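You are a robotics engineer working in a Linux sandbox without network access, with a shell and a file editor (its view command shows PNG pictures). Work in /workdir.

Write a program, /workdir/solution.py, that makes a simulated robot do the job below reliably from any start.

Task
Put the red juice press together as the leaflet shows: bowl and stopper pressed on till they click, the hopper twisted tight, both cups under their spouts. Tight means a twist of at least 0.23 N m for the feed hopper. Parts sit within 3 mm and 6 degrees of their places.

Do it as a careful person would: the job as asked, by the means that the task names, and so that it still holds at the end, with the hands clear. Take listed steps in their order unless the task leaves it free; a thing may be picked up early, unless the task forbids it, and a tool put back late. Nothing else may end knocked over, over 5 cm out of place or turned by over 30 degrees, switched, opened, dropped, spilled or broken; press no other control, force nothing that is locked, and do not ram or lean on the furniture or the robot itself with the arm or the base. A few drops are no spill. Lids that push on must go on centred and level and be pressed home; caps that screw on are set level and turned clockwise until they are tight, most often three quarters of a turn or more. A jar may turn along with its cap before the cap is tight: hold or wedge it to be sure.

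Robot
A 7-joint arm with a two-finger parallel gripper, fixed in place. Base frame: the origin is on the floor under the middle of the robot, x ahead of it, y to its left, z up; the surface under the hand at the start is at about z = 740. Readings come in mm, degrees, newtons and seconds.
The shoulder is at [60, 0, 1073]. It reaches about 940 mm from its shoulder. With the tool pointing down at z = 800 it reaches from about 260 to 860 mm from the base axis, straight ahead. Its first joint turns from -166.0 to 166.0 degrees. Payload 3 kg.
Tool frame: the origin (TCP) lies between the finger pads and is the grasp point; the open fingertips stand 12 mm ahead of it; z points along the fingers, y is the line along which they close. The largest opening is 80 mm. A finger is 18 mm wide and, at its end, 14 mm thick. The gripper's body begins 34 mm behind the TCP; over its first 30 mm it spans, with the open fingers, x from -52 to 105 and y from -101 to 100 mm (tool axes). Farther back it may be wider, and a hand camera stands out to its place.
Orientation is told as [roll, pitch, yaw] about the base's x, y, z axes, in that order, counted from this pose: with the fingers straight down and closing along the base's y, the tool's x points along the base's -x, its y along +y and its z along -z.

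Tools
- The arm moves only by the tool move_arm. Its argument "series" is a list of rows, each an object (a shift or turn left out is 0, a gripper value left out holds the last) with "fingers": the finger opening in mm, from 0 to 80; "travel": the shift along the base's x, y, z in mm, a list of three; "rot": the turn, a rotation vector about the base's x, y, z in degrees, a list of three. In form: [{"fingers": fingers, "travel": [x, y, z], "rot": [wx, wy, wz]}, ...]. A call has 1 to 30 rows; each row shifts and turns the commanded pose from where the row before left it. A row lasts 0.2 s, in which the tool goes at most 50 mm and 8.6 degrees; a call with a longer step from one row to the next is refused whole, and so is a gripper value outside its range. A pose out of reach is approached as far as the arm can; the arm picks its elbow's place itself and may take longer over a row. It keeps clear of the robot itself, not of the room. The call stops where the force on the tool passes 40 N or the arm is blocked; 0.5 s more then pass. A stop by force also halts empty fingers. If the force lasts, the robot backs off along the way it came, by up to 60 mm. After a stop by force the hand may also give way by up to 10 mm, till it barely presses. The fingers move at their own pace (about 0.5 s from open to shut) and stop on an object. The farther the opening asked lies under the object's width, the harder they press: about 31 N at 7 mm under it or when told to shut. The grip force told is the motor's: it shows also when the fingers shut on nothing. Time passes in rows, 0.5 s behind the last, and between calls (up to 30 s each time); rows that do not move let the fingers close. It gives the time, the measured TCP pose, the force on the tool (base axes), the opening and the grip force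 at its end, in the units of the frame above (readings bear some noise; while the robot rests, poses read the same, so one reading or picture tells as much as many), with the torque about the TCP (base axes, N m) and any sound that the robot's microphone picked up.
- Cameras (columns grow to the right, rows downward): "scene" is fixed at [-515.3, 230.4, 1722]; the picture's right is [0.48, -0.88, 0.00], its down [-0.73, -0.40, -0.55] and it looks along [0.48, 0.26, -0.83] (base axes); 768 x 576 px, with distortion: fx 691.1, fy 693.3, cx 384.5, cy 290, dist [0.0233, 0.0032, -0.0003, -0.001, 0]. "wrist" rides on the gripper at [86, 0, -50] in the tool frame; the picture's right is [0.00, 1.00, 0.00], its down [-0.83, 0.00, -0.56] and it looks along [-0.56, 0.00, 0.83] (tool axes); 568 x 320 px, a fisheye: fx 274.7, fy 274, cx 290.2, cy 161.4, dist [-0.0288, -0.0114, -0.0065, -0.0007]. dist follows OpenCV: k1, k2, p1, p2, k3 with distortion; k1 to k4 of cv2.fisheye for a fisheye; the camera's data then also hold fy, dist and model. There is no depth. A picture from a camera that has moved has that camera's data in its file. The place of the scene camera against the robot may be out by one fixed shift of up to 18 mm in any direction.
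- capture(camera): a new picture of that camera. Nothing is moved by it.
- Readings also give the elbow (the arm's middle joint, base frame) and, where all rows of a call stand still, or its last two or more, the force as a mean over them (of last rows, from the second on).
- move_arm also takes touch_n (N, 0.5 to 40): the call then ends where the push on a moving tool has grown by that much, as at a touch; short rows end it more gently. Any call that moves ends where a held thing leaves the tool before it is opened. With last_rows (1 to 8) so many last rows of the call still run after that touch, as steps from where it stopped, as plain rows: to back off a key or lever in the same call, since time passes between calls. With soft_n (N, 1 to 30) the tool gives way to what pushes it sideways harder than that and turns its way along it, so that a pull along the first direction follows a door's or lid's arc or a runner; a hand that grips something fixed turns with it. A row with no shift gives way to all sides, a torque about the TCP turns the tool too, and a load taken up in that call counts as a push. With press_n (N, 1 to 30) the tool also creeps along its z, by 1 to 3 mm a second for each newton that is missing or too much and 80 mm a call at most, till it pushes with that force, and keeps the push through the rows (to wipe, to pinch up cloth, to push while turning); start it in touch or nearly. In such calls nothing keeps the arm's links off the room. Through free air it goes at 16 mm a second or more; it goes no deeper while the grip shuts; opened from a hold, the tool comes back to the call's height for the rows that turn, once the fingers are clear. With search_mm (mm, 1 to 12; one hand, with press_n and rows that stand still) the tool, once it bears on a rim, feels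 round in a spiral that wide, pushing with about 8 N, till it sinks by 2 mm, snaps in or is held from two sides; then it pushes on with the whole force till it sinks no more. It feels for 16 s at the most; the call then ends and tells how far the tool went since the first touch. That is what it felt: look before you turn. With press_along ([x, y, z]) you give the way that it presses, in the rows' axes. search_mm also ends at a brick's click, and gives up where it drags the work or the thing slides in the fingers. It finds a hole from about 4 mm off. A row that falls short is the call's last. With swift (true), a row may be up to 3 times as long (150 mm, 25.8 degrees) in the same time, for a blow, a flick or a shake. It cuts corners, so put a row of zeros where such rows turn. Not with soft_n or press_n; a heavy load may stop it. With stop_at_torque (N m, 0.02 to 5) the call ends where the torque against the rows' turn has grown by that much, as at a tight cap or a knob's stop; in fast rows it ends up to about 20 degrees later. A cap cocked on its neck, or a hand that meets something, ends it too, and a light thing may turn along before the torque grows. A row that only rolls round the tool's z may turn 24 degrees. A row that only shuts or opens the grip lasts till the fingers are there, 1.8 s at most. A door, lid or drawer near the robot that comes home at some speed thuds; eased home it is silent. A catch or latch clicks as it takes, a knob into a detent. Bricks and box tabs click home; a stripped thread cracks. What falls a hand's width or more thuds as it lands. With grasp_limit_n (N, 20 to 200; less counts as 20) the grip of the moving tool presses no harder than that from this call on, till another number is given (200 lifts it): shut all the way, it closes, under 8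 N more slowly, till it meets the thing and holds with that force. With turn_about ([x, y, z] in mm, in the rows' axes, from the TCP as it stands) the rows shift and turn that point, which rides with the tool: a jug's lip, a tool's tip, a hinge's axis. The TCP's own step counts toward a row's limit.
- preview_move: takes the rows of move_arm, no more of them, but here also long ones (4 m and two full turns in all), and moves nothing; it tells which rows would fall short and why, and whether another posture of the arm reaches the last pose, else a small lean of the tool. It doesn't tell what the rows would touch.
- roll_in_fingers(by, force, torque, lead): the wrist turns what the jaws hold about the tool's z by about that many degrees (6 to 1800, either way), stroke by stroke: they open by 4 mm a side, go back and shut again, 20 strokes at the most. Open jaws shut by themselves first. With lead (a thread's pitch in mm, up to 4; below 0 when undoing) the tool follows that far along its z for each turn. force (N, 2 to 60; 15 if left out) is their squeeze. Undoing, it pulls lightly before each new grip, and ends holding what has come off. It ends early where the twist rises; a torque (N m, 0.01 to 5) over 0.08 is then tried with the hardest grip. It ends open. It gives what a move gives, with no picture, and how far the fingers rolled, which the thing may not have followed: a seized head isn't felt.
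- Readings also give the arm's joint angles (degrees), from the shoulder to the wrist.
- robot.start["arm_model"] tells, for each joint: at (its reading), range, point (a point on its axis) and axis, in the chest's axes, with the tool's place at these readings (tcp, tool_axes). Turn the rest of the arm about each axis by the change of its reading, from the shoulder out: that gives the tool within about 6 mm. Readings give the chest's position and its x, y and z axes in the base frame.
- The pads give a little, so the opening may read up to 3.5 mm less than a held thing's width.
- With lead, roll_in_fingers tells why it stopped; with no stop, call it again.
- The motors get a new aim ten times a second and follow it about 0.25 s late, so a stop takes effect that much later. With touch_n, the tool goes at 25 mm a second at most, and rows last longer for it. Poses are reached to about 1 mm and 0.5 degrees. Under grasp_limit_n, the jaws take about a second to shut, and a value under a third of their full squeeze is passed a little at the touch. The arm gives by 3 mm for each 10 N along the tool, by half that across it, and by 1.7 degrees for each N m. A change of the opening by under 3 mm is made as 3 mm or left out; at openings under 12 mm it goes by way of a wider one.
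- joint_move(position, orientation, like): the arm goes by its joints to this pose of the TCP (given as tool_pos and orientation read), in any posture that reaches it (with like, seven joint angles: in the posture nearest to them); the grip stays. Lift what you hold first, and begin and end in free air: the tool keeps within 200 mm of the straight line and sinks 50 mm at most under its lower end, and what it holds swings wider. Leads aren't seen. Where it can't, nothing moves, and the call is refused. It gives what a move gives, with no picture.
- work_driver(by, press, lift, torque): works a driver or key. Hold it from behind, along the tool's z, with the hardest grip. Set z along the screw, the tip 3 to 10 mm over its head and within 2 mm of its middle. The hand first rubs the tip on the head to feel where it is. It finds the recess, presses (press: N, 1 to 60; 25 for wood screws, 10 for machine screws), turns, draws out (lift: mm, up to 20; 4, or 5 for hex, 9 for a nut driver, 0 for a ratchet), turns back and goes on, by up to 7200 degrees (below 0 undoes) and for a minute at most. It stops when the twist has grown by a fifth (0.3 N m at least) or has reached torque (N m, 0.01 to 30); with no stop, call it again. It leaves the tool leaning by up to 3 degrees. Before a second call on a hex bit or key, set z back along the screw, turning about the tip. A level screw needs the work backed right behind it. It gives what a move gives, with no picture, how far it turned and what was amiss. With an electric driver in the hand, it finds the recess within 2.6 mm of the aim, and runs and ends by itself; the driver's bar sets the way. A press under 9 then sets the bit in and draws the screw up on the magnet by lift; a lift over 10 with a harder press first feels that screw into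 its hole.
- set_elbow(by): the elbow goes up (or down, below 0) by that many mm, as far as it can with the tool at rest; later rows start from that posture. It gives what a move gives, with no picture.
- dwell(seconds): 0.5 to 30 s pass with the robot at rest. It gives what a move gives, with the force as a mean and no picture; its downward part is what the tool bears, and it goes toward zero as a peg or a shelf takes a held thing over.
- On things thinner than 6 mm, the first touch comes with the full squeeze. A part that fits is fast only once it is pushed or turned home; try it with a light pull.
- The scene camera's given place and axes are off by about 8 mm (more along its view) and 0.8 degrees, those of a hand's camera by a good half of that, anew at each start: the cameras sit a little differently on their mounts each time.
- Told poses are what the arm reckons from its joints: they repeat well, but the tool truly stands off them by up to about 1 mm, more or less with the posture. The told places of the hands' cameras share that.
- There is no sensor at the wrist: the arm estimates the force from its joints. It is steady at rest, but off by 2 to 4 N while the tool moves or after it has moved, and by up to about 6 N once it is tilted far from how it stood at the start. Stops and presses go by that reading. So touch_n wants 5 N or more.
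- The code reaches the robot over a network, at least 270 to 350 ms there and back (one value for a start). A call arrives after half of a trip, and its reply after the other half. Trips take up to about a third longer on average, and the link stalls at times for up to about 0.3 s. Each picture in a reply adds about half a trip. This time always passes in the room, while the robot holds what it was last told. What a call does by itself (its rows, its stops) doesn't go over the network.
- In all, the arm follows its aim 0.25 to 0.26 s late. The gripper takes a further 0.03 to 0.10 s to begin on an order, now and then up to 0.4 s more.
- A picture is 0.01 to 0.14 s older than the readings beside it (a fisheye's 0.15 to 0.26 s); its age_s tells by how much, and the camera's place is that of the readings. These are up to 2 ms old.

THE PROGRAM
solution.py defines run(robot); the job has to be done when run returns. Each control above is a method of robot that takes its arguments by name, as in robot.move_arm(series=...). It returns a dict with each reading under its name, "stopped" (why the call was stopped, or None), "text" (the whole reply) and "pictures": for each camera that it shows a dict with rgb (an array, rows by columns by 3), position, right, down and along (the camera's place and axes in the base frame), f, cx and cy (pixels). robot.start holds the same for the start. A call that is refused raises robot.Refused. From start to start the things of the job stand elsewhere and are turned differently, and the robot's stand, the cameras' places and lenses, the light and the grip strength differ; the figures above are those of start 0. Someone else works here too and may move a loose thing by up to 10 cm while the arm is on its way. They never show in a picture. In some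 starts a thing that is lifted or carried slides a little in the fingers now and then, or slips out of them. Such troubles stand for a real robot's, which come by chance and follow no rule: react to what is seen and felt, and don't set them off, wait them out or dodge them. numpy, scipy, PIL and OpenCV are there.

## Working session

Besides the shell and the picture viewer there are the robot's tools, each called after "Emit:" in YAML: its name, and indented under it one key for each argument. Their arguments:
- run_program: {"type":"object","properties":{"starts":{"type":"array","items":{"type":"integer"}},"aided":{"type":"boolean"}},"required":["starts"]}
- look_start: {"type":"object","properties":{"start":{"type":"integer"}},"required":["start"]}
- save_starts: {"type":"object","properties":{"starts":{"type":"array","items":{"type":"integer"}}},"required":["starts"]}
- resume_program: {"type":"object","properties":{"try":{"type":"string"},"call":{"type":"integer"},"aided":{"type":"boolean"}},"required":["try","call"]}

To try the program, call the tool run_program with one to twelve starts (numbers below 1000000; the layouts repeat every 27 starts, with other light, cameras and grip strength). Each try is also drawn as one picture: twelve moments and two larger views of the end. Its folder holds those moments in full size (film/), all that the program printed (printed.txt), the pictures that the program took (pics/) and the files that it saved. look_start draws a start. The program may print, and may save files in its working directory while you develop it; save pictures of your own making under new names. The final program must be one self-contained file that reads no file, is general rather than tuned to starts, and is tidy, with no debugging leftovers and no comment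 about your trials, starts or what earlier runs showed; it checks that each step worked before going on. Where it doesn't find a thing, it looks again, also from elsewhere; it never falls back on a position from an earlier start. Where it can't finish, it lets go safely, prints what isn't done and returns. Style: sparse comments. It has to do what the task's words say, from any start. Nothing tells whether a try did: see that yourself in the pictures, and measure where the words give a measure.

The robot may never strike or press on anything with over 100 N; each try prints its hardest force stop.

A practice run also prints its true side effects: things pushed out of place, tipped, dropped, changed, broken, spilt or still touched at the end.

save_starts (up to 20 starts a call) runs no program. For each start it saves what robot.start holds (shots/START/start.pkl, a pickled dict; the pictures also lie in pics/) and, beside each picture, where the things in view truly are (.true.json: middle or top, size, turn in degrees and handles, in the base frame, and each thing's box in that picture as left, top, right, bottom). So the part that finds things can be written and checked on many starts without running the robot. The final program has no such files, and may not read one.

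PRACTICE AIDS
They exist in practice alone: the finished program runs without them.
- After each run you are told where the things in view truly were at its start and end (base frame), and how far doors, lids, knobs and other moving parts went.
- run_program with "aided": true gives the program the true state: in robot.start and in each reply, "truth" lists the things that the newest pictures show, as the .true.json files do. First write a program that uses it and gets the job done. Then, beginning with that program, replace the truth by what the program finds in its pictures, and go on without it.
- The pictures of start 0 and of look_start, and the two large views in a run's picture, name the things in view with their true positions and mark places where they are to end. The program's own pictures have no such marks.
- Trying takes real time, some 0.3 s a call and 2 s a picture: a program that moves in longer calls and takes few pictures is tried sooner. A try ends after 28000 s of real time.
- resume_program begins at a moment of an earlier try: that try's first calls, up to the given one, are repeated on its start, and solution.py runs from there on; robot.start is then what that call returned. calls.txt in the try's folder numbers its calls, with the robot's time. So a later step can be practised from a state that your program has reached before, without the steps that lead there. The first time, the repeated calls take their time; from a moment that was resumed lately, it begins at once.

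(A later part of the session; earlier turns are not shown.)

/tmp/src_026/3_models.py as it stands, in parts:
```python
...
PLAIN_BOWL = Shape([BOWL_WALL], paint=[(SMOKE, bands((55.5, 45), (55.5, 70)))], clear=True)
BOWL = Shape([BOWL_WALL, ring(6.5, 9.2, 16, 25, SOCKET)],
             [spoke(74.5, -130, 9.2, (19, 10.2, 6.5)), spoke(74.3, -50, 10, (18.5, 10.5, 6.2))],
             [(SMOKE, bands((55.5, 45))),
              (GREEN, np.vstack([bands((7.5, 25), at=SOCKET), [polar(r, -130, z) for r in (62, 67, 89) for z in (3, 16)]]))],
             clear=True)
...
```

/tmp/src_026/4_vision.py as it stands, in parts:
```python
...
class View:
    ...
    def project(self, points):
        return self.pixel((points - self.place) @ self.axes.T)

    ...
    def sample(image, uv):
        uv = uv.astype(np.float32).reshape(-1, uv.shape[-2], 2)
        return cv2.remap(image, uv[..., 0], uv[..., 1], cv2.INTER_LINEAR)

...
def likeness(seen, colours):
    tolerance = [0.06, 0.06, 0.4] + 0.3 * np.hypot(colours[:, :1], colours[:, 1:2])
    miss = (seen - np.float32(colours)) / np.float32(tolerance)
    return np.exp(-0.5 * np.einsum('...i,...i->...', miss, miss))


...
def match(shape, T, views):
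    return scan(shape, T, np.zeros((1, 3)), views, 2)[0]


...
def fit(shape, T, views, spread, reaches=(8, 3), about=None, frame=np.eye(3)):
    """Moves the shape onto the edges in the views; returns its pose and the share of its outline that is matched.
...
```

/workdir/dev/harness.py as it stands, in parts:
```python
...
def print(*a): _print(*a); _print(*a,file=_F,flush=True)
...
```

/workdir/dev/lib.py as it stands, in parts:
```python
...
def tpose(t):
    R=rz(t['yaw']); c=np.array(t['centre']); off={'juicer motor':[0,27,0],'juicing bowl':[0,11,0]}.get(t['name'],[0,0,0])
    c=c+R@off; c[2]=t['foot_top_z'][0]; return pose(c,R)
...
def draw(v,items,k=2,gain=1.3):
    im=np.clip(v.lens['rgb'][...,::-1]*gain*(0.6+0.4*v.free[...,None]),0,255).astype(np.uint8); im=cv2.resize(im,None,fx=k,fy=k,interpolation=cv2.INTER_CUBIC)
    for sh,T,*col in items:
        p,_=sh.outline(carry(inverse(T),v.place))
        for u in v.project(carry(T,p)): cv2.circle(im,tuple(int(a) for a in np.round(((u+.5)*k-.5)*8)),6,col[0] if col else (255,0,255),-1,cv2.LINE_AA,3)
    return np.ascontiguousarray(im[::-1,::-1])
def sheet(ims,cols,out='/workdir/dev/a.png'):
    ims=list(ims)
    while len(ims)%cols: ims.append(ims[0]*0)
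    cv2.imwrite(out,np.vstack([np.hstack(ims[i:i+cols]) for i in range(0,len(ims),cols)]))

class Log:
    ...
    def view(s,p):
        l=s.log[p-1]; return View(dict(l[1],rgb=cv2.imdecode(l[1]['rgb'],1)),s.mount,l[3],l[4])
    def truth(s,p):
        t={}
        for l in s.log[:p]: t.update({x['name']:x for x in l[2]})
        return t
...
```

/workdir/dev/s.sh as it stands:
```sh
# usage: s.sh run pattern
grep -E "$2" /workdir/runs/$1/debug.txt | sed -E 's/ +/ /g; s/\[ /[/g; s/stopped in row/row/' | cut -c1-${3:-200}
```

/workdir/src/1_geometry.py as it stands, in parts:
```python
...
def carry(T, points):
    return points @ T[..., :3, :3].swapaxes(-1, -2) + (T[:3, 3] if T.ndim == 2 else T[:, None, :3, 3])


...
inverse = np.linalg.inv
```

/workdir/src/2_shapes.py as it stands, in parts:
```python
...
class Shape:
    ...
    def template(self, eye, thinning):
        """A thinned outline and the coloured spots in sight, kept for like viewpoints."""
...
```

View /workdir/runs/062_start124/film.png

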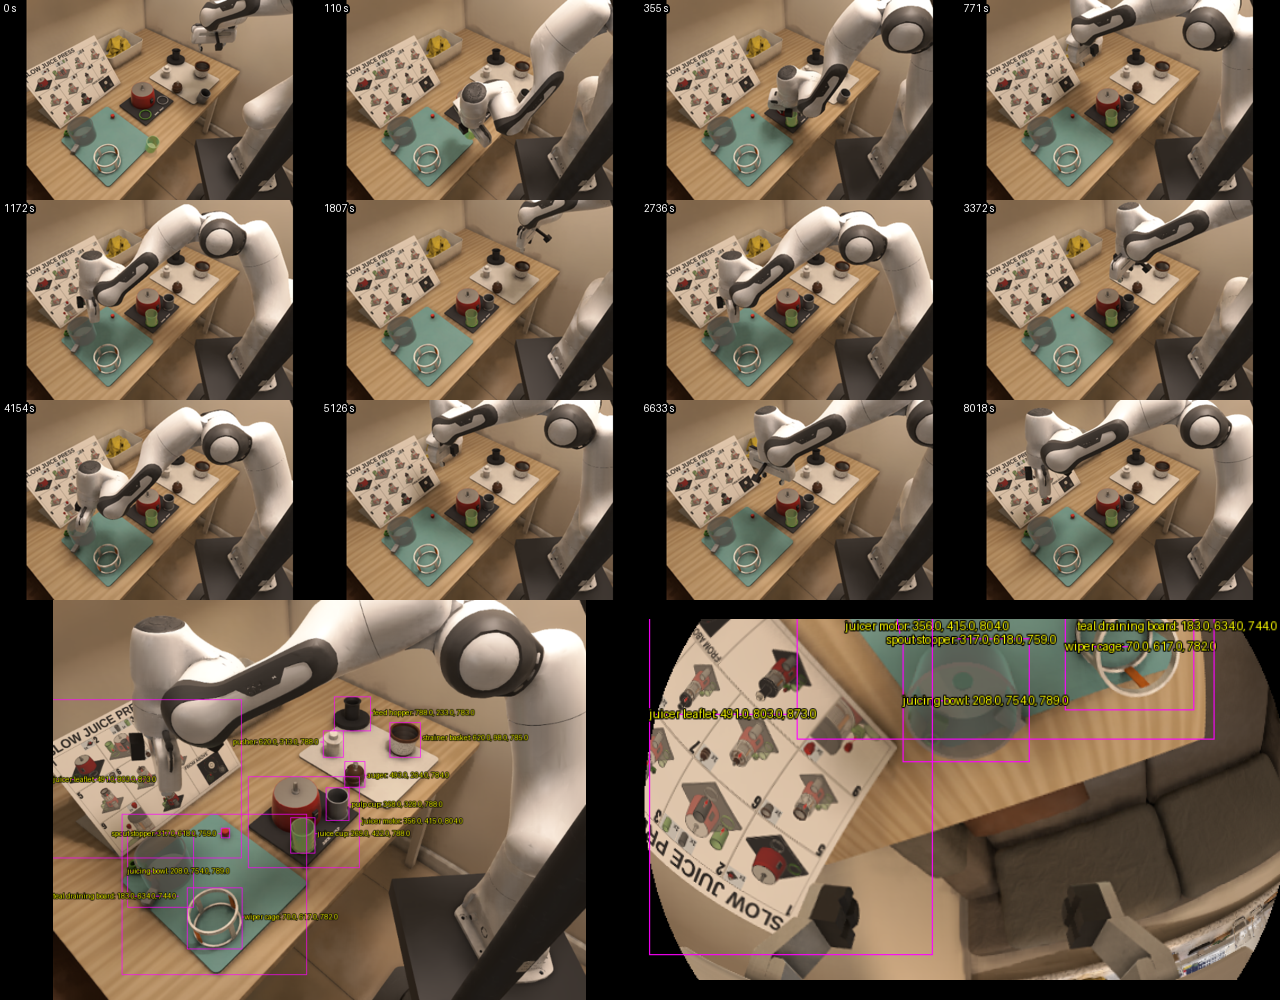

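```bash
cd /workdir; sh dev/s.sh 062_start124 "bowl" 150 | head -24; cat dev/lib.py; python - <<'E'
exec(open('/workdir/dev/lib.py').read())
L=Log('062_start124')
for i,e in enumerate(L.log[:22]): print(i,e[0],[t['centre'] for t in e[2] if t['name']=='juicer motor'],e[3][:3,3].round())
E
```

```text
 [43 p15 59s c13] survey bowl <[213.1 744.2 747.4] [-0. -0. -150.7] err[-0.3 -0.2 -0.6] tilt 0/0 yaw 0.3> 0.11
 [263 p65 450s c55] locate bowl <[212.7 744.1 747.2] [0. -0. -151.] err[-0.7 -0.3 -0.8] tilt 0/0 yaw -0.0> 0.09
 [275 p69 467s c63] search bowl <[213.1 744.3 747.3] [0. -0. -151.] err[-0.3 -0.1 -0.7] tilt 0/0 yaw 0.0> 0.12
 [284 p72 482s c67] locate bowl <[212.8 744.3 747.3] [0. -0. -151.2] err[-0.5 -0.1 -0.7] tilt 0/0 yaw -0.2> 0.09
 [315 p82 538s c87] search bowl <[213.1 744.3 829. ] [132.3 0. 0. ] err[13.2 -2.3 -1. ] tilt 180/0 yaw 103.3> 0.10
 [324 p85 567s c91] locate bowl <[212.9 744.4 747.2] [0. -0. -151.1] err[-0.4 0. -0.8] tilt 0/0 yaw -0.1> 0.09
 [354 p95 621s c109] search bowl <[213.4 744.5 747.2] [0. -0. -150.9] err[0. 0.1 -0.8] tilt 0/0 yaw 0.1> 0.10
 [363 p98 648s c113] locate bowl <[212.8 744.3 747.3] [0. -0. -151.1] err[-0.5 -0.1 -0.7] tilt 0/0 yaw -0.1> 0.09
 [393 p108 702s c132] search bowl <[213.2 744.4 828.9] [131.8 0. 0. ] err[13.4 -2.2 -1.1] tilt 180/0 yaw 102.8> 0.10
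 [403 p111 731s c136] locate bowl <[212.9 744.4 747.3] [0. -0. -151.2] err[-0.4 0. -0.7] tilt 0/0 yaw -0.2> 0.09
 [433 p121 785s c154] search bowl <[213.1 744.5 747.1] [-0. -0. -151.2] err[-0.2 0.1 -0.9] tilt 0/0 yaw -0.2> 0.10
 [442 p124 812s c158] locate bowl <[213. 744.2 747.3] [0. -0. -151.] err[-0.4 -0.2 -0.7] tilt 0/0 yaw -0.0> 0.09
bowl: it was not found
 [472 p134 866s c178] search bowl <[213.1 744.2 829. ] [129.2 0. 0. ] err[13.6 -2.9 -1. ] tilt 180/0 yaw 100.2> 0.11
 [482 p137 896s c183] locate bowl <[212.7 744.5 747.4] [-0. 0. -150.9] err[-0.7 0.1 -0.6] tilt 0/0 yaw 0.1> 0.09
 [495 p141 913s c190] search bowl <[212.8 743.9 747.4] [-0. -0. -151.1] err[-0.5 -0.5 -0.6] tilt 0/0 yaw -0.1> 0.11
 [504 p144 931s c195] locate bowl <[213. 744.3 747.3] [-0. 0. -151.] err[-0.3 -0. -0.7] tilt 0/0 yaw -0.0> 0.09
 [534 p154 983s c214] search bowl <[213.3 744.3 829. ] [128.5 0. 0. ] err[13.9 -2.9 -1. ] tilt 180/0 yaw 99.5> 0.10
 [543 p157 1012s c219] locate bowl <[212.7 744.6 747.5] [-0. 0. -151.2] err[-0.6 0.2 -0.5] tilt 0/0 yaw -0.2> 0.09
 [573 p167 1066s c235] search bowl <[212.9 744.3 829. ] [131.4 -0. -0. ] err[13.2 -2.4 -1. ] tilt 180/0 yaw 102.4> 0.11
 [582 p170 1092s c239] locate bowl <[213. 744.1 747.4] [0. -0. -151.1] err[-0.3 -0.2 -0.6] tilt 0/0 yaw -0.1> 0.08
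 [612 p180 1146s c256] search bowl <[213.4 744.4 747.1] [-0. -0. -151.1] err[0. 0. -0.9] tilt 0/0 yaw -0.1> 0.11
 [621 p183 1172s c260] locate bowl <[212.8 744.3 747.3] [0. -0. -151.2] err[-0.5 -0. -0.7] tilt 0/0 yaw -0.2> 0.09
 [651 p193 1226s c277] search bowl <[213.2 744.5 747.2] [0. -0. -151.1] err[-0.2 0.1 -0.8] tilt 0/0 yaw -0.1> 0.10
import glob,pickle,sys,time,os
_src=''.join(open(f).read() for f in sorted(glob.glob('/workdir/src/*.py')))
exec(compile(_src,'solution','exec'))
def debug(*a): pass
np.set_printoptions(suppress=True,precision=2,linewidth=200)
NAMES={'juicer motor':MOTOR,'juice cup':JUICE_CUP,'pulp cup':PULP_CUP,'juicing bowl':BOWL,'wiper cage':CAGE,'strainer basket':STRAINER,'auger':AUGER,'feed hopper':HOPPER,'pusher':PUSHER,'spout stopper':STOPPER,'juicer leaflet':LEAFLET}
def tpose(t):
    R=rz(t['yaw']); c=np.array(t['centre']); off={'juicer motor':[0,27,0],'juicing bowl':[0,11,0]}.get(t['name'],[0,0,0])
    c=c+R@off; c[2]=t['foot_top_z'][0]; return pose(c,R)
def loadlog(f,mount=None):
    log,st=pickle.load(open(f,'rb')); mount=np.zeros(6) if mount is None else mount; truth={}
    for l in log: truth.update({t['name']:t for t in l[2]})
    return [(l[0],View(l[1],mount,l[3],l[4])) for l in log if l[1]['model']=='fisheye'],truth,mount,st
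def draw(v,items,k=2,gain=1.3):
    im=np.clip(v.lens['rgb'][...,::-1]*gain*(0.6+0.4*v.free[...,None]),0,255).astype(np.uint8); im=cv2.resize(im,None,fx=k,fy=k,interpolation=cv2.INTER_CUBIC)
    for sh,T,*col in items:
        p,_=sh.outline(carry(inverse(T),v.place))
        for u in v.project(carry(T,p)): cv2.circle(im,tuple(int(a) for a in np.round(((u+.5)*k-.5)*8)),6,col[0] if col else (255,0,255),-1,cv2.LINE_AA,3)
    return np.ascontiguousarray(im[::-1,::-1])
def sheet(ims,cols,out='/workdir/dev/a.png'):
    ims=list(ims)
    while len(ims)%cols: ims.append(ims[0]*0)
    cv2.imwrite(out,np.vstack([np.hstack(ims[i:i+cols]) for i in range(0,len(ims),cols)]))

class Log:
    def __init__(s,run):
        s.log,s.events,s.mount,s.start=pickle.load(open(f'/workdir/runs/{run}/log2.pkl','rb'))
    def view(s,p):
        l=s.log[p-1]; return View(dict(l[1],rgb=cv2.imdecode(l[1]['rgb'],1)),s.mount,l[3],l[4])
    def truth(s,p):
        t={}
        for l in s.log[:p]: t.update({x['name']:x for x in l[2]})
        return t
    def bench(s,p,which=-1):
        e=[e for e in s.events if e[0]<=p][which]; b=Bench(Kinematics(s.start)); b.area=e[4]
        for t,(T,h,sd) in zip((b.motor,b.leaflet,*b.parts),e[3]): t.pose,t.home,t.seated=T,h,sd
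        return b
0 scene [[405.0, 442.0, 804.0]] [ 470.  127. 1042.]
1 wrist [[405.0, 442.0, 804.0]] [ 306.  434. 1019.]
2 wrist [[405.0, 442.0, 804.0]] [310. 351. 988.]
3 wrist [[405.0, 442.0, 804.0]] [459. 338. 988.]
4 wrist [[405.0, 442.0, 804.0]] [460. 261. 991.]
5 wrist [[405.0, 442.0, 804.0]] [ 540.  310. 1027.]
6 wrist [[405.0, 442.0, 804.0]] [ 588.  347. 1028.]
7 wrist [[405.0, 442.0, 804.0]] [228. 449. 991.]
8 wrist [[405.0, 442.0, 804.0]] [ 258.  536. 1027.]
9 wrist [[405.0, 442.0, 804.0]] [339. 581. 991.]
10 wrist [[356.0, 415.0, 804.0]] [478. 524. 926.]
11 wrist [[356.0, 415.0, 804.0]] [510. 445. 926.]
12 wrist [[356.0, 415.0, 804.0]] [464. 428. 942.]
13 wrist [[356.0, 415.0, 804.0]] [396. 419. 942.]
14 wrist [[356.0, 415.0, 804.0]] [389. 488. 943.]
15 wrist [[356.0, 415.0, 804.0]] [122. 428. 907.]
16 wrist [[356.0, 415.0, 804.0]] [172. 390. 894.]
17 wrist [[356.0, 415.0, 804.0]] [161. 477. 893.]
18 wrist [[356.0, 415.0, 804.0]] [110. 425. 835.]
19 wrist [[356.0, 415.0, 804.0]] [121. 426. 793.]
20 wrist [[356.0, 415.0, 804.0]] [179. 496. 827.]
21 wrist [[356.0, 415.0, 804.0]] [386. 491. 967.]
```

```bash
cd /workdir; cat > dev/t28.py <<'E'
exec(open('/workdir/dev/lib.py').read())
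L=Log('062_start124'); T=tpose(L.truth(65)['juicing bowl']); vs=[L.view(p) for p in (63,64,65)]
T,q=fit(BOWL,T,vs,[2,2,.3,0,0,3],(3,3)); print(q,match(BOWL,T,vs),match(PLAIN_BOWL,T,vs))
for v in vs:
    p,t,s,c=BOWL.template(carry(inverse(T),v.place),1); uv=v.project(carry(T,s)); seen=v.sample(v.colour,uv)[0]
    g=c[:,0]<-0.3
    print(len(s),g.sum(),'smoke',np.median(seen[~g],0),likeness(seen,c)[~g].mean(),'green',np.median(seen[g],0),likeness(seen,c)[g].mean())
sheet([draw(v,[],1) for v in vs]+[draw(v,[(BOWL,T)],1) for v in vs],3)
E
python dev/t28.py; grep -h "locate bowl" runs/0[3-6]*/debug.txt | awk '{print $NF}' | sort -n | uniq -c | tr '\n' ' '
```

```text
0.389440664019321 0.11279485185439272 0.17188888675258412
26 14 smoke [-0.06  0.   -0.45] 0.5542825 green [-0.06 -0.06 -0.61] 0.06478195
26 14 smoke [ 0.03 -0.02 -0.41] 0.39671442 green [-0.05 -0.07 -0.55] 0.06356582
26 14 smoke [-0.03 -0.01 -0.43] 0.43224952 green [-0.06 -0.06 -0.6 ] 0.064623624
     10 0.08      92 0.09       1 0.12       1 0.14       2 0.15       2 0.17       1 0.18       2 0.23       3 0.24       1 0.25       1 0.29 
```

View /workdir/dev/a.png

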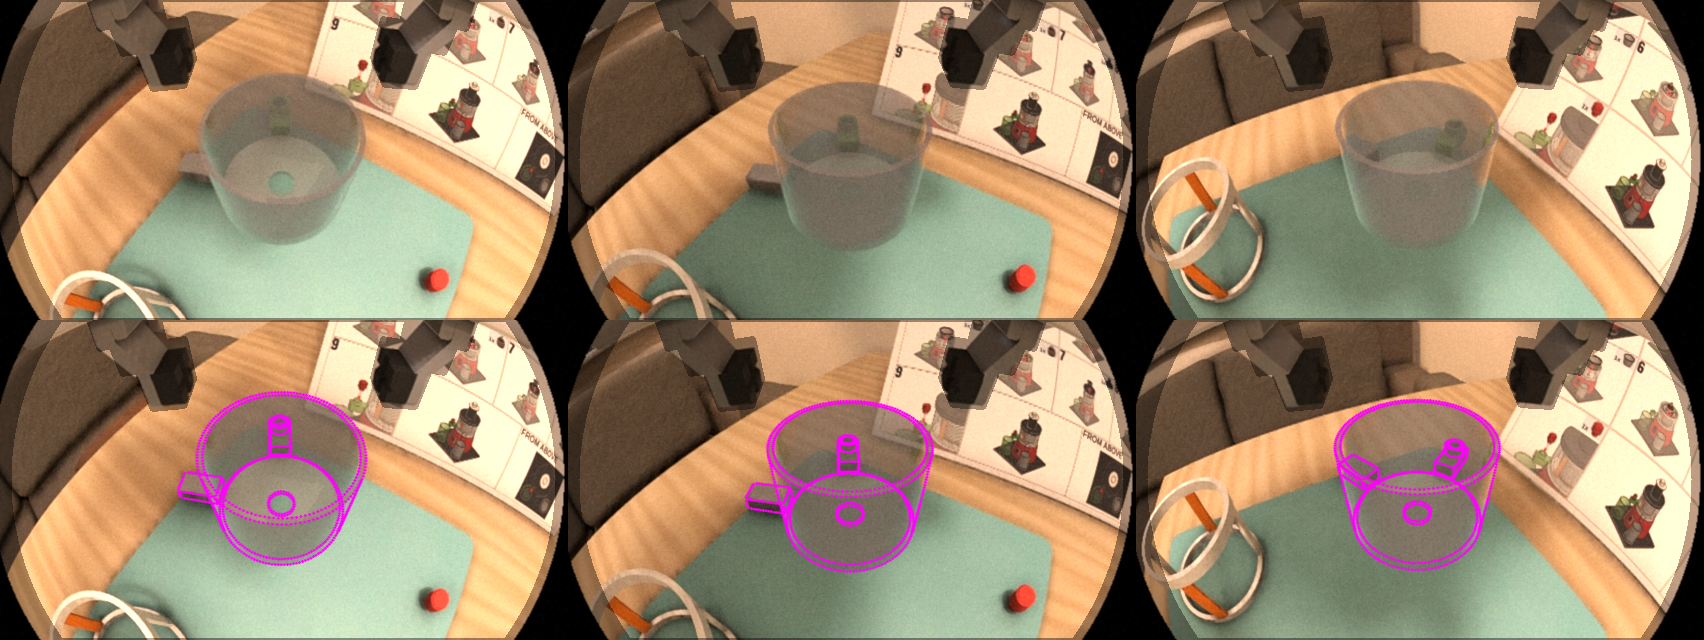

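```bash
cd /workdir; awk '/locate auger/{f=1} f' runs/062_start120/debug.txt | sed -E 's/ +/ /g; s/\[ /[/g' | grep -vE "check motor|aim|neighbour|on press| motor|before grasp|\] grasp|as seen|short" | cut -c1-165 | head -90
```

```text
 [272 p67 464s c54] locate auger <[589.3 376.6 747.8] [-0. 0. -124.3] err[0.3 0.6 -0.2] tilt 0/0> 0.36
 [272 p67 464s c55] plan 66 0.00 0.00 <[589.3 376.6 817.8] [65.9 -0. 0. ]> <[554.9 572.8 921.5] [-43.2 -0. -0. ]>
 [280 p68 480s c55] gripped 13.30 [-0.1 0.6 3. ]
 STOP stopped in row 4: the held thing left the tool; the commanded pose is now the measured one 282
auger: it slipped out of the fingers
 [297 p73 504s c62] search auger <[590.7 377.2 747.4] [0. 0. -142.9] err[-0.3 0.2 -0.6] tilt 0/0> 0.33
 ELBOW [54.2, 29.7, -17.8, 103.5, 11.9, 48.5, 85.5] 306
 [307 p76 525s c65] locate auger <[590.4 377.1 747.8] [-0. 0. -121.9] err[-0.6 0.1 -0.2] tilt 0/0> 0.37
 [307 p76 525s c66] plan 66 0.00 0.00 <[590.4 377.1 817.8] [166.4 -0. 0. ]> <[554.9 572.8 921.5] [-43.2 -0. -0. ]>
 [315 p77 544s c66] gripped 13.70 [-1.7 1. 2. ]
 [322 p79 558s c66] inspect auger <[555.2 571.9 945.5] [-0.7 -0.3 28.2] err[0.9 -0.7 -0.5] tilt 1/0> 0.49 0.53 [0.99 -0.58 -0.71]
 [325 p79 568s c67] lowered -0.55 [-0.9 -0.9 4.8] True
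 [326 p79 569s c67] auger 0.65
 [326 p79 569s c67] inserted auger <[555.3 572.8 852.1] [0.3 -0.1 28.2] err[0.3 -0.4 -0.9] tilt 0/0> 0.65
 [337 p82 583s c68] verify auger <[555.9 573.5 852.1] [-0.4 -1.3 75.9] err[1.2 0.3 1.1] tilt 1/0> 0.07 True
 [346 p85 594s c70] locate hopper <[830.3 367.9 748.1] [-0. 0. -0.] err[0.3 -0.1 0.1] tilt 0/0> 0.40
 [346 p85 594s c70] plan 54 0.00 20.00 <[830.3 367.9 802.1] [15.1 5.2 -19.3]> <[555. 572.9 966.3] [136.7 13.7 14.6]>
 [355 p86 611s c71] gripped 48.00 [-0.9 -1.6 1.2]
 [362 p88 622s c71] inspect hopper <[555.4 572.6 946.5] [0.1 0.2 121.9] err[-0.5 0.7 -0.5] tilt 0/0> 0.67 0.69 [0.16 -0.25 0.08]
 [364 p88 626s c71] lowered 5.96 [-0.7 -0.3 0.4] False
 [364 p88 626s c71] inserted hopper <[554.9 572.7 918.2] [0.1 0.1 121.8] err[0. -0.2 -0.8] tilt 0/0> 5.96
 [376 p91 641s c72] verify hopper <[555. 572.9 914.7] [-0. -0. -43.3] err[0. -0.1 -0.3] tilt 0/0> 0.46 True
 [380 p92 651s c72] hopper hopper <[554.8 572.7 914.4] [-0. -0. -43.3] err[-0.2 -0.3 -0.6] tilt 0/0> 0.71 0.00
 [383 p93 655s c72] centre 0.23 0.68
 [388 p93 663s c72] pressed 954.80 [-0.5 -0.8 18.4] False -0.93 755.54
 HEARD pop 394
 [395 p93 672s c72] gripped 48.80 [0.2 2. -0.2] [-0.16, 0.11, 0.14] [-0.14 0.09 42.61]
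 ELBOW [38.3, 40.4, 16.2, 70.1, -12.8, 57.0, -174.1] 403
 [413 p97 696s c74] bowl bowl <[555.1 573. 837.7] [-0. -0. -45.6] err[0.2 0.3 -0.3] tilt 0/0 yaw 0.4>
 [418 p98 705s c74] hopper hopper <[554.9 573.1 914.6] [-0. -0. -43.2] err[-0.1 0.1 0.6] tilt 0/0> 0.64 0.00
 [421 p99 710s c75] centre -0.06 0.70
 [426 p99 718s c75] pressed 954.60 [-3.5 -2.1 20.1] False -3.88 755.91
 [432 p99 726s c75] gripped 48.80 [-0.2 0. -0.1] [-0.03, -0.15, 0.04] [0.17 0.29 42.68]
 [433 p99 729s c75] twisted <[555.1 574.1 953.4] [23.2 0.2 -0.4]> [-2.4 -1.7 5.6] [-0.11, -0.42, 0.19] None
 STOP stopped in row 2: the force on the tool passed its limit at 40 N (the readings are from af 444
 [444 p99 745s c75] pressed 953.10 [1.9 -0.9 1.8] False 0.56 758.15
 HEARD snap 445
 [445 p99 751s c75] twisted <[555.3 573.6 954.7] [74.5 0.6 -0.3]> [-1.1 -1.8 30.9] [-0.07, 0.28, -0.34] None
 [463 p103 777s c76] bowl bowl <[555.1 572.8 837.7] [-0. -0. -46.3] err[0.2 0.2 -0.3] tilt 0/0 yaw -0.3>
 [467 p104 782s c76] hopper hopper <[555.1 573. 915. ] [-0. -0. -43.3] err[0.1 -0. 0. ] tilt 0/0> 0.71 0.00
 [470 p105 787s c77] centre -0.23 0.64
 [476 p105 796s c77] pressed 954.80 [-4.2 -1.4 20.4] False -3.81 755.76
 [482 p105 804s c77] gripped 48.40 [0.3 0.5 -0.3] [-0.23, -0.03, 0.19] [0.12 -0.13 42.94]
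 [483 p105 810s c77] twisted <[555.3 573.2 952.6] [91.3 0. -0.1]> [-0.9 -3.9 10.4] [-0.22, -0.02, 0.17] None
 [484 p105 817s c77] twisted <[555.3 573.2 952.2] [79.7 -0. -0.1]> [0.1 -4.1 10.8] [-0.28, 0.12, 0.22] None
 [485 p105 826s c77] twisted <[555.3 573.2 951.8] [67.8 0.1 -0.1]> [-0.1 -7.6 10.5] [0.07, 0.04, 0.45] None
 STOP stopped in row 11: the torque grew by the amount asked; the commanded pose is now the meas 486
 [486 p105 829s c77] twisted <[555.4 573.2 951.8] [64.9 0. -0.1]> [-2.5 -1.1 2. ] [0.09, -0.47, 0.23] stopped in row 11: the torque 
 STOP stopped in row 3: the torque grew by the amount asked; the commanded pose is now the measu 487
 [487 p105 831s c77] twisted <[555.4 573.1 951.8] [64.8 0. -0.1]> [-2.3 -0.8 2. ] [0.09, -0.48, 0.25] stopped in row 3: the torque g
 [500 p108 852s c80] locate pusher <[674.3 449.6 748.4] [-0. 0. 0.] err[0.3 -0.4 0.4] tilt 0/0> 0.29
 [500 p108 852s c81] plan 73 0.00 5.00 <[674.5 449.2 825.4] [114.6 4.5 2.1]> <[555.1 572.6 1004.8] [91.7 5. 0.1]>
pusher: it has moved
 [513 p112 874s c84] locate pusher <[681.2 391.8 748.3] [0. -0. 0.] err[0.2 -0.2 0.3] tilt 0/0> 0.37
 [522 p115 887s c86] locate pusher <[681.3 391.9 748.6] [-0. 0. -0.] err[0.3 -0.1 0.6] tilt 0/0> 0.44
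 [522 p115 887s c87] plan 73 0.00 5.00 <[681. 391.8 825.5] [24.9 2.1 -4.5]> <[555.1 572.6 1004.8] [91.7 5. 0.1]>
 [530 p116 902s c87] gripped 26.50 [-0.3 1.5 0.2]
 [537 p118 911s c87] inspect pusher <[554.8 572.9 1011.6] [-0.1 -0. 66.8] err[-0.3 -0.1 0.6] tilt 0/0> 0.49 0.59 [-0.13 -1.07 -0.21]
 [539 p118 920s c87] lowered 0.33 [-0.8 1.6 3.6] True
 [539 p118 920s c87] inserted pusher <[556.3 573.1 928.2] [-0.1 -0.3 66.8] err[0.1 0.1 0.2] tilt 0/0> 0.33
 [550 p121 936s c89] verify pusher <[555.2 573.8 927.9] [0.2 0.2 -43.2] err[0.2 -0.4 -0.1] tilt 0/0> 0.16 True
 [560 p124 948s c91] locate stopper <[75.3 788.3 739.7] [-0. -0. 0.] err[0.3 0.3 -0.3] tilt 0/0> 0.70
 [560 p124 948s c92] plan 19 0.00 20.00 <[76.4 787.8 761.9] [154.9 8.5 18.1]> <[474.3 563.4 879. ] [1.8 0.6 -20. ]>
 [569 p125 965s c92] gripped 16.80 [0.2 1.1 2.1]
 [576 p127 978s c92] inspect stopper <[475. 563.7 889.6] [0.2 -0.1 -152.9] err[0. -0.3 -0.4] tilt 0/0> 0.51 0.52 [0.08 0. 0. ]
 [578 p127 984s c92] lowered 6.99 [0.4 -1.6 1.2] True
 [579 p127 986s c92] lowered 6.99 [-0.8 -1.5 4.3] True
 [581 p127 991s c92] lowered 6.99 [-0.5 -0.6 0.7] True
 [583 p127 995s c92] lowered 7.19 [0.5 -0.9 1.5] True
 [585 p127 1000s c92] lowered 5.89 [0.9 -1.5 3.1] True
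 [587 p127 1004s c92] lowered 7.09 [-0.8 -1.6 1.6] True
 [589 p127 1008s c92] lowered 5.90 [0.3 0. 3.2] True
 [591 p127 1013s c92] lowered 7.19 [-1.9 -2.3 1.9] True
 [593 p127 1017s c92] lowered 6.89 [-0.7 -1. 1.6] True
 [595 p127 1022s c92] lowered 6.99 [-0.1 -2.3 3.2] True
 [597 p127 1027s c92] lowered 4.80 [-3.3 0.8 1.7] True
 [599 p127 1031s c92] lowered 7.19 [-0.6 -2. 1.2] True
 [601 p127 1036s c92] lowered 5.30 [1.9 1.4 3.8] True
 [603 p127 1041s c92] lowered 7.09 [0.4 -0.7 1. ] True
 [609 p128 1048s c93] inspect stopper <[474.9 562.8 890.2] [-0.4 0.2 -153.2] err[-0. -0.2 -0.8] tilt 0/1> 0.43 0.43 [-0.07 0.02 0.62]
 [611 p128 1055s c93] lowered 7.06 [2.5 -1.3 4. ] True
 [612 p128 1057s c93] lowered 7.06 [0.4 -1.7 3.6] True
 [614 p128 1062s c93] lowered 7.16 [-1.1 -0.7 2.1] True
 [616 p128 1066s c93] lowered 7.06 [0.1 -1.5 2.5] True
 [618 p128 1071s c93] lowered 6.96 [-0.3 -2.6 -0.5] True
 [620 p128 1075s c93] lowered 7.16 [-0.5 -0.1 2.4] True
 [622 p128 1080s c93] lowered 5.17 [0.9 1.2 2.3] True
 [624 p128 1084s c93] lowered 7.06 [-2.1 -0.7 1.1] True
 [626 p128 1088s c93] lowered 6.86 [0.9 -2.2 2. ] True
 [628 p128 1093s c93] lowered 7.16 [-0.3 -0.7 1.6] True
```

```bash
cd /workdir; ls; wc -l src/*.py; cat dev/build.sh; cat src/7_bench.py
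```

```text
dev
pics
runs
shots
solution.py
src
start0
  108 src/1_geometry.py
  134 src/2_shapes.py
   38 src/3_models.py
  205 src/4_vision.py
  223 src/5_arm.py
   70 src/6_parts.py
  277 src/7_bench.py
  593 src/8_job.py
 1648 total
cd /workdir; cat src/*.py dev/harness.py $1 > solution.py; python -m pyflakes solution.py 2>/dev/null; python -c "import ast;ast.parse(open('solution.py').read())"


# ---------------------------------------------------------------- what stands where

def alike(stances, stance):
    return [tilt == stance[0] and abs(wrap(towards - stance[1])) < 50 for tilt, towards in stances]


class Bench:
    def __init__(self, kinematics):
        self.kinematics, self.area = kinematics, None
        self.motor, self.leaflet, self.parts = Part('motor', MOTOR), Part('leaflet', LEAFLET), leaflet_steps()
        self.bowl, self.hopper, self.pusher = (next(p for p in self.parts if p.shape is shape) for shape in (BOWL, HOPPER, PUSHER))

    def things(self, but=None):
        return [thing for thing in (self.motor, self.leaflet, *self.parts) if thing.pose is not None and thing is not but]

    def seat(self, part):
        return self.motor.pose @ part.seat

    def is_on_press(self, part):
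        return part.pose is not None and apart(part.middle[:2], self.seat(part)[:2, 3]) < 25

    def shift_motor(self, T):
        for part in self.parts:
            if self.is_on_press(part):
                part.pose = T @ inverse(self.motor.pose) @ part.pose
        self.motor.pose = T

    def fence(self, points):
        """The hand keeps over the area between the shoulder and these points, as walls may stand beyond it."""
        self.area = ConvexHull(np.vstack([points, self.kinematics.shoulder])[:, :2]).equations

    def outside(self, points):
        return (points[..., :2] @ self.area[:, :2].T + self.area[:, 2]).max(-1)

    def clearance(self, points, but=None, most=40):
        """For each set of points, how near it comes to any thing."""
        nearest = np.full(points.shape[:-1], most, np.float32)
        low, high = points.min(-2), points.max(-2)
        for thing in self.things(but):
            middle, size = thing.middle, thing.shape.size + most
            for i in np.flatnonzero(apart(np.clip(middle, low, high), middle) < size):
                near = apart(points[i], middle) < size
                distance = thing.shape.distance(carry(inverse(thing.pose), points[i, near]))
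                nearest[i, near] = np.minimum(nearest[i, near], distance)
        return nearest.min(-1)

    def arm_room(self, joints, but=None):
        return self.clearance(self.kinematics.links(joints), but, FOREARM_RADIUS + 50) - FOREARM_RADIUS

    def judge(self, tools, body, but=None, floor=BOARD, room=2.5, rise=0):
        """The cost of each tool pose; infinite if it is out of reach, also when raised, or the body has no room."""
        cost, lean = np.full(len(tools), np.inf), between(tools[:, :3, 2], -UP)
        lowest = tools[:, 2, 3] + (tools[:, 2, :3] @ body.T).min(1)
        good = np.flatnonzero((lean < 52) & (lowest > floor + 1))
        if len(good):
            raised = tools[good] + np.outer([0, 0, rise, 0], [0, 0, 0, 1])
            joints, spare = self.kinematics.solve(np.vstack([tools[good], raised]))
            spare = spare.reshape(2, -1).min(0)
            good, joints, spare = (a[spare > 0] for a in (good, joints[:len(good)], spare))
        if len(good):
            points = carry(np.float32(tools[good]), body)
            clear, beside = self.clearance(points, but, room + 14), self.arm_room(joints, but)
            out = np.maximum(self.outside(points[:, ::7]).max(1), self.outside(self.kinematics.links(joints)).max(1) + FOREARM_RADIUS)
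            allowed = (clear > room) & (beside > 15) & (out < 165 + np.maximum(self.outside(tools[good, :3, 3]), 0))
            costs = ((lean[good] / 15) ** 2 + (room + 14 - clear) / 4 + (50 - beside) / 10 + np.maximum(12 - spare, 0) / 4
                     + np.maximum(out - 60, 0) / 12 + 3 * np.maximum(floor + 3.5 - lowest[good], 0))
            cost[good] = np.where(allowed, costs, np.inf)
        return cost

    def viewpoints(self, point, count, distance, body, subject=None, aside=0.0):
        """Tool poses from which the camera sees the point from different sides."""
        bearing, tools, costs = heading(point - self.kinematics.shoulder), [], []
        for yaw, lean, further in product(range(-90, 200, 30), (-14, 0, 14), (0, 60, 140)):
            R = tool_axes(bearing + yaw, lean)
            sight = R @ unit(CAMERA[:3, 2] + [0, aside, 0])
            tools.append(pose(point - (distance + further) * sight - R @ CAMERA[:3, 3], R))
            costs.append(further / 35)
        tools = np.array(tools)
        eyes = carry(tools, CAMERA[None, :3, 3])
        sights = eyes[:, 0] - point
        costs = costs + self.judge(tools, body, floor=850, room=25) + np.where(self.outside(carry(tools, body[::7])).max(1) > 90, np.inf, 0)
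        if subject:
            target = subject.middle + subject.shape.middle / 2
            costs += 7 * (self.clearance(target + (eyes - target) * np.linspace(0.1, 1, 40)[:, None], subject) < 4)
        chosen = []
        while len(chosen) < count and np.isfinite(costs).any():
            chosen.append(costs.argmin())
            costs += 8 * np.exp(-(between(sights, sights[chosen[-1]]) / 35) ** 2)
            costs[chosen[-1]] = np.inf
        return [tools[i] for i in sorted(chosen)]

    def detect(self, part, views, centre, reach, any_way_up=True, ruled_out=()):
        """The best match for the part within reach of the centre, as a score and a pose."""
        shape, shifts = part.plain, grid(80, 8)
        stances = [(0, 0)] + [(tilt, h) for tilt in part.rests * any_way_up for h in range(0, 360, 20 if tilt < 180 else 360)]
        tiles = grid(reach + 70, 160) + [*centre[:2], 745]
        tiles = tiles[apart(tiles[:, :2], self.kinematics.shoulder[:2]) < 1020]
        if not len(tiles):
            return 0.0, None
        places = (tiles[:, None] + shifts).reshape(-1, 3)
        scores = np.array([np.concatenate([scan(shape, shifted(shape.resting(*stance), tile), shifts, views, 3) for tile in tiles])
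                           for stance in stances])
        scores[:, apart(places[:, :2], centre[:2]) > reach] = 0
        for place in ruled_out:
            scores[:, apart(places[:, :2], place[:2]) < 30] = 0
        found, least = [], max(0.55 * scores.max(), 0.04)
        for attempt in range(5):
            which, where = np.unravel_index((scores if attempt else scores[0]).argmax(), scores.shape)
            if scores[which, where] < (least if attempt else 0.04):
                continue
            scores[np.ix_(alike(stances, stances[which]), apart(places, places[where]) < 30)] = 0
            found.append(self.settle(part, views, places[where], *stances[which]))
        score, T = max(found, key=lambda entry: entry[0], default=(0.0, None))
        if score and any_way_up:
            place = np.r_[carry(T, shape.middle)[:2], 745]
            scores = np.array([scan(shape, shifted(shape.resting(*stance), place), grid(12, 2) + UP * z, views, 2).max()
                               for stance in stances for z in (-4, 3)]).reshape(-1, 2).max(1)
            scores += [tilt % 180 == 0 for tilt, _ in stances]
            for _ in range(4):
                stance = stances[scores.argmax()]
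                scores[alike(stances, stance)] = 0
                found.append(self.settle(part, views, place, *stance))
        return max(found, key=lambda entry: entry[0], default=(0.0, None))

    def plausible(self, part, T):
        """How far a match there is believed: not at all inside another thing, behind the leaflet or under the table."""
        points = carry(T, np.vstack([part.plain.middle, part.plain.skin[::5]]))
        for other in self.parts:
            if other is not part and other.pose is not None and apart(points[0], other.middle) < 0.55 * other.shape.size:
                return 0.0
        behind = self.leaflet.pose is not None and (np.abs(carry(inverse(self.leaflet.pose), points[0])[:2] - [0, 80]) < [220, 170]).all()
        if behind or points[:, 2].min() < TABLE - 6 or MOTOR.distance(carry(inverse(self.motor.pose), points)).min() < -4:
            return 0.0
        return 0.6 if apart(points[0, :2], self.motor.middle[:2]) < 100 else 1.0

    def settle(self, part, views, place, tilt, towards):
        """The score and the exact pose of a part that lies about so."""
        shape = part.plain
        if tilt % 180:
            stances = [(tilt + more, towards + by, z) for more, by, z in product((-7, 0, 7), (-10, 0, 10), (TABLE, BOARD))]
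        else:
            stances = [(tilt, 0, TABLE), (tilt, 0, BOARD)]
            stances += [(tilt + more, h, TABLE) for more in (8, 17) if more > shape.least_tilt for h in range(0, 360, 45)]
        _, T = best_match(shape, [shifted(shape.resting(t, h), [*place[:2], z]) for t, h, z in stances], grid(12, 3), views, 2)
        T, quality = self.refine(part, self.spin(part, T, views), nearest_views(views, place, 6))
        # The head of an upturned stopper alone passes for an upright one.
        weight = 2.9 if shape is STOPPER and T[2, 2] < -0.9 else 2
        return weight * quality * match(part.shape, T, views) * self.plausible(part, T), T

    @staticmethod
    def spin(part, T, views):
        """Finds the turn round its own axis of a part that is not round."""
        if part.shape.is_round:
            return T
        return best_match(part.shape, [T @ pose(axes=rz(yaw)) for yaw in range(0, 360, 10)], grid(3, 3), views, 2)[1]

    def detect_on_press(self, part, views):
        """The score and the pose of the part in its seat or, if that matches clearly better, cocked or caught above it."""
        seat, middle = self.seat(part), pose(part.plain.middle)
        cocked = [seat @ middle @ pose(axes=turn(polar(tilt, towards))) @ inverse(middle)
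                  for tilt, towards in [(0, 0), *product((10, 22), range(0, 360, 45))]]
        shifts = np.vstack([grid(12, 3) + UP * z for z in range(3, part.entry + 16, 3)])
        found = []
        for T, play, weight in ((seat, 1, 1), (best_match(part.plain, cocked, shifts, views, 2)[1], 3, 0.7)):
            T, quality = fit(part.shape, self.spin(part, T, views), views, [play] * 5 + [0 if part.shape.is_round else 5], (4, 3))
            found.append((2 * weight * quality * match(part.shape, T, views), T))
            debug('on press', part, T, quality, found[-1][0])
        return max(found, key=lambda entry: entry[0])

    def is_seated(self, part, T):
        off = inverse(self.seat(part)) @ T
        shift = carry(off, part.shape.middle) - part.shape.middle
        return (np.hypot(*shift[:2]) < 3 and abs(shift[2]) < (5.5 if part.shape is HOPPER else 3.5) and between(off[:3, 2], UP) < 5
                and not (part.is_keyed and abs(heading(off[:3, 0])) > 4))

    @staticmethod
    def refine(part, T, views, reaches=(6, 3)):
        """Fits a loose part; one that is nearly level is taken to stand flat on the table or a board."""
        shape, twist = part.shape, 0 if part.shape.is_round else 5
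        T, quality = fit(shape, T, views, [3, 3, 3, 4, 4, twist], reaches, frame=T[:3, :3])
        up = UP * np.sign(T[2, 2])
        if between(T[:3, 2], up) < shape.least_tilt:
            axes, middle = turn(swing(T[:3, 2], up)) @ T[:3, :3], carry(T, shape.middle)
            level = TABLE if middle[2] - shape.middle[2] < (TABLE + BOARD) / 2 - 1 else BOARD
            if abs(middle[2] - shape.middle[2] - level) < 6:
                middle[2] = level + shape.middle[2]
            return fit(shape, pose(middle - axes @ shape.middle, axes), views, [3, 3, 0.3, 0, 0, twist], (3, 3))
        return T, quality

    def plan(self, part, goals, rise, steepest=180):
        """A grip, the tool's pose on the part and one of the goals, such that it can be taken and put there."""
        yaws = heading(part.pose[2, :3]) + np.arange(0, 360, 15)
        holds = [(grip, lean, yaw) for grip, lean in part.holds if abs(lean) <= steepest for yaw in yaws]
        grasps = np.array([pose(axes=rz(yaw)) @ grip.grasp(lean) for grip, lean, yaw in holds])
        costs = np.array([grip.cost + (min(abs(lean), 45) / 20) ** 2 for grip, lean, _ in holds])
        tools = part.pose @ grasps
        for tool in part.failed_grasps:
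            costs += 6 * (np.linalg.norm(turn_of(tools[:, :3, :3] @ tool[:3, :3].T), axis=1) < 25)
        for grip in part.grips:
            these = np.array([hold[0] is grip for hold in holds])
            costs[these] += self.judge(tools[these], hand_skin(grip.loose), part, carry(part.pose, part.shape.skin)[:, 2].min(), rise=120)
        order = [i for i in np.argsort(costs) if np.isfinite(costs[i])]
        if not part.is_keyed:
            order = list({holds[i][:2]: i for i in reversed(order)}.values())
            order.sort(key=costs.__getitem__)
        best, batch = (np.inf, None), 240 // max(len(goals), 1)
        for first in range(0, len(order) * bool(goals), batch):
            some = order[first:first + batch]
            if costs[some[0]] + min(extra for _, extra in goals) + 1 > best[0]:
                break
            for grip in {holds[i][0] for i in some}:
                spins = {i: part.spin_for(grasps[i]) for i in some if holds[i][0] is grip}
                pairs = [(i, goal @ spin, extra) for i, spin in spins.items() for goal, extra in goals]
                totals = self.judge_places(part, grip, np.array([goal @ grasps[i] for i, goal, _ in pairs]), rise)
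                totals += [costs[i] + extra for i, _, extra in pairs]
                i, goal, _ = pairs[totals.argmin()]
                best = min(best, (totals.min(), (grip, grasps[i], goal)), key=lambda entry: entry[0])
        return best[1]

    def judge_places(self, part, grip, tools, rise):
        tools = tools + np.outer([0, 0, 7 if part.shape is CAGE else 1, 0], [0, 0, 0, 1])
        return self.judge(tools, hand_skin(grip.loose), part, TABLE, rise=rise)

    def seat_goals(self, part):
        return [(self.seat(part) @ pose(axes=rz(yaw)), 0.0) for yaw in range(0, 360, 360 if part.is_keyed else 15)]

    def seats_in_reach(self, motor):
        """Whether the hand gets at the seats beside the axis, in their turn, with the motor standing so."""
        trial = copy(self)
        trial.motor, trial.parts = copy(self.motor), []
        trial.motor.pose = motor
        for part in self.parts:
            if part.seat[:2, 3].any():
                grip = part.grips[0]
                grasps = [grip.grasp(lean) for hold, lean in part.holds if hold is grip and abs(lean) <= 35]
                tools = np.array([goal @ grasp for goal, _ in trial.seat_goals(part) for grasp in grasps])
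                if not np.isfinite(trial.judge_places(part, grip, tools, part.entry + 40)).any():
                    return False
            trial.parts.append(copy(part))
            trial.parts[-1].pose = trial.seat(part)
        return True

    def free_places(self, part):
        """A few places on the table with room for the part, and their costs."""
        homes = np.array([p.home for p in self.parts if p.home is not None])[:, :2]
        edges = ConvexHull(np.vstack([homes, self.motor.middle[:2]])).equations
        places = grid(700, 35)[:, :2] + self.motor.pose[:2, 3]
        places = np.vstack([homes, places[(places @ edges[:, :2].T + edges[:, 2]).max(1) < -45]])
        room = self.clearance(np.insert(places, 2, BOARD + 20, 1)[:, None], part, 160) - part.shape.size
        costs = np.where(room > 10, np.maximum(90 - room, 0) / 20 + apart(places[:, None], homes).min(1) / 40
                         + ((apart(places, self.kinematics.shoulder[:2]) - 580) / 130) ** 2, np.inf)
        for _ in range(4):
            if np.isfinite(costs).any():
                best = costs.argmin()
                yield np.r_[places[best], BOARD], costs[best]
                costs[apart(places, places[best]) < 80] = np.inf

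    def rest_goals(self, part, tilt, short=0):
        """Poses on the table at that tilt, or so far short of it; a lying part should lie handy for being set up."""
        spots = [(pose(place, rz(h)), cost) for place, cost in self.free_places(part) for h in range(0, 360, 30)]
        onward = np.full(len(spots), 30.0 if tilt else 0.0)
        for grip, lean in part.holds:
            if tilt and spots and 40 <= lean <= 50 and not grip.inner:
                lying = [part.shape.resting(tilt, 0, yaw) @ grip.grasp(lean) for yaw in (0, 180)]
                costs = self.judge(np.array([spot @ tool for spot, _ in spots for tool in lying]), hand_skin(grip.loose), part, TABLE + 6, 10, 120)
                onward = np.minimum(onward, costs.reshape(-1, 2).min(1))
        stances = [part.shape.resting(tilt + short, 0, yaw) for yaw in ((0, 180) if tilt + short else (0,))]
        return [(spot @ stance, cost + more) for (spot, cost), more in zip(spots, onward) for stance in stances]

    def plan_aside(self, part):
        """A plan for putting the part down, upright or as near to that as the hand can turn it in one go."""
        tilt = between(part.pose[:3, 2], UP)
        rests = [(0, share * part.shape.safe_tilt) for share in (0, 0.5, 1)]
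        rests += [(rest, short) for rest in part.rests for short in (0, 12, 24) if rest + short < min(tilt + 15, 180)]
        return next(filter(None, (self.plan(part, self.rest_goals(part, *rest), 60) for rest in rests)), None)
```

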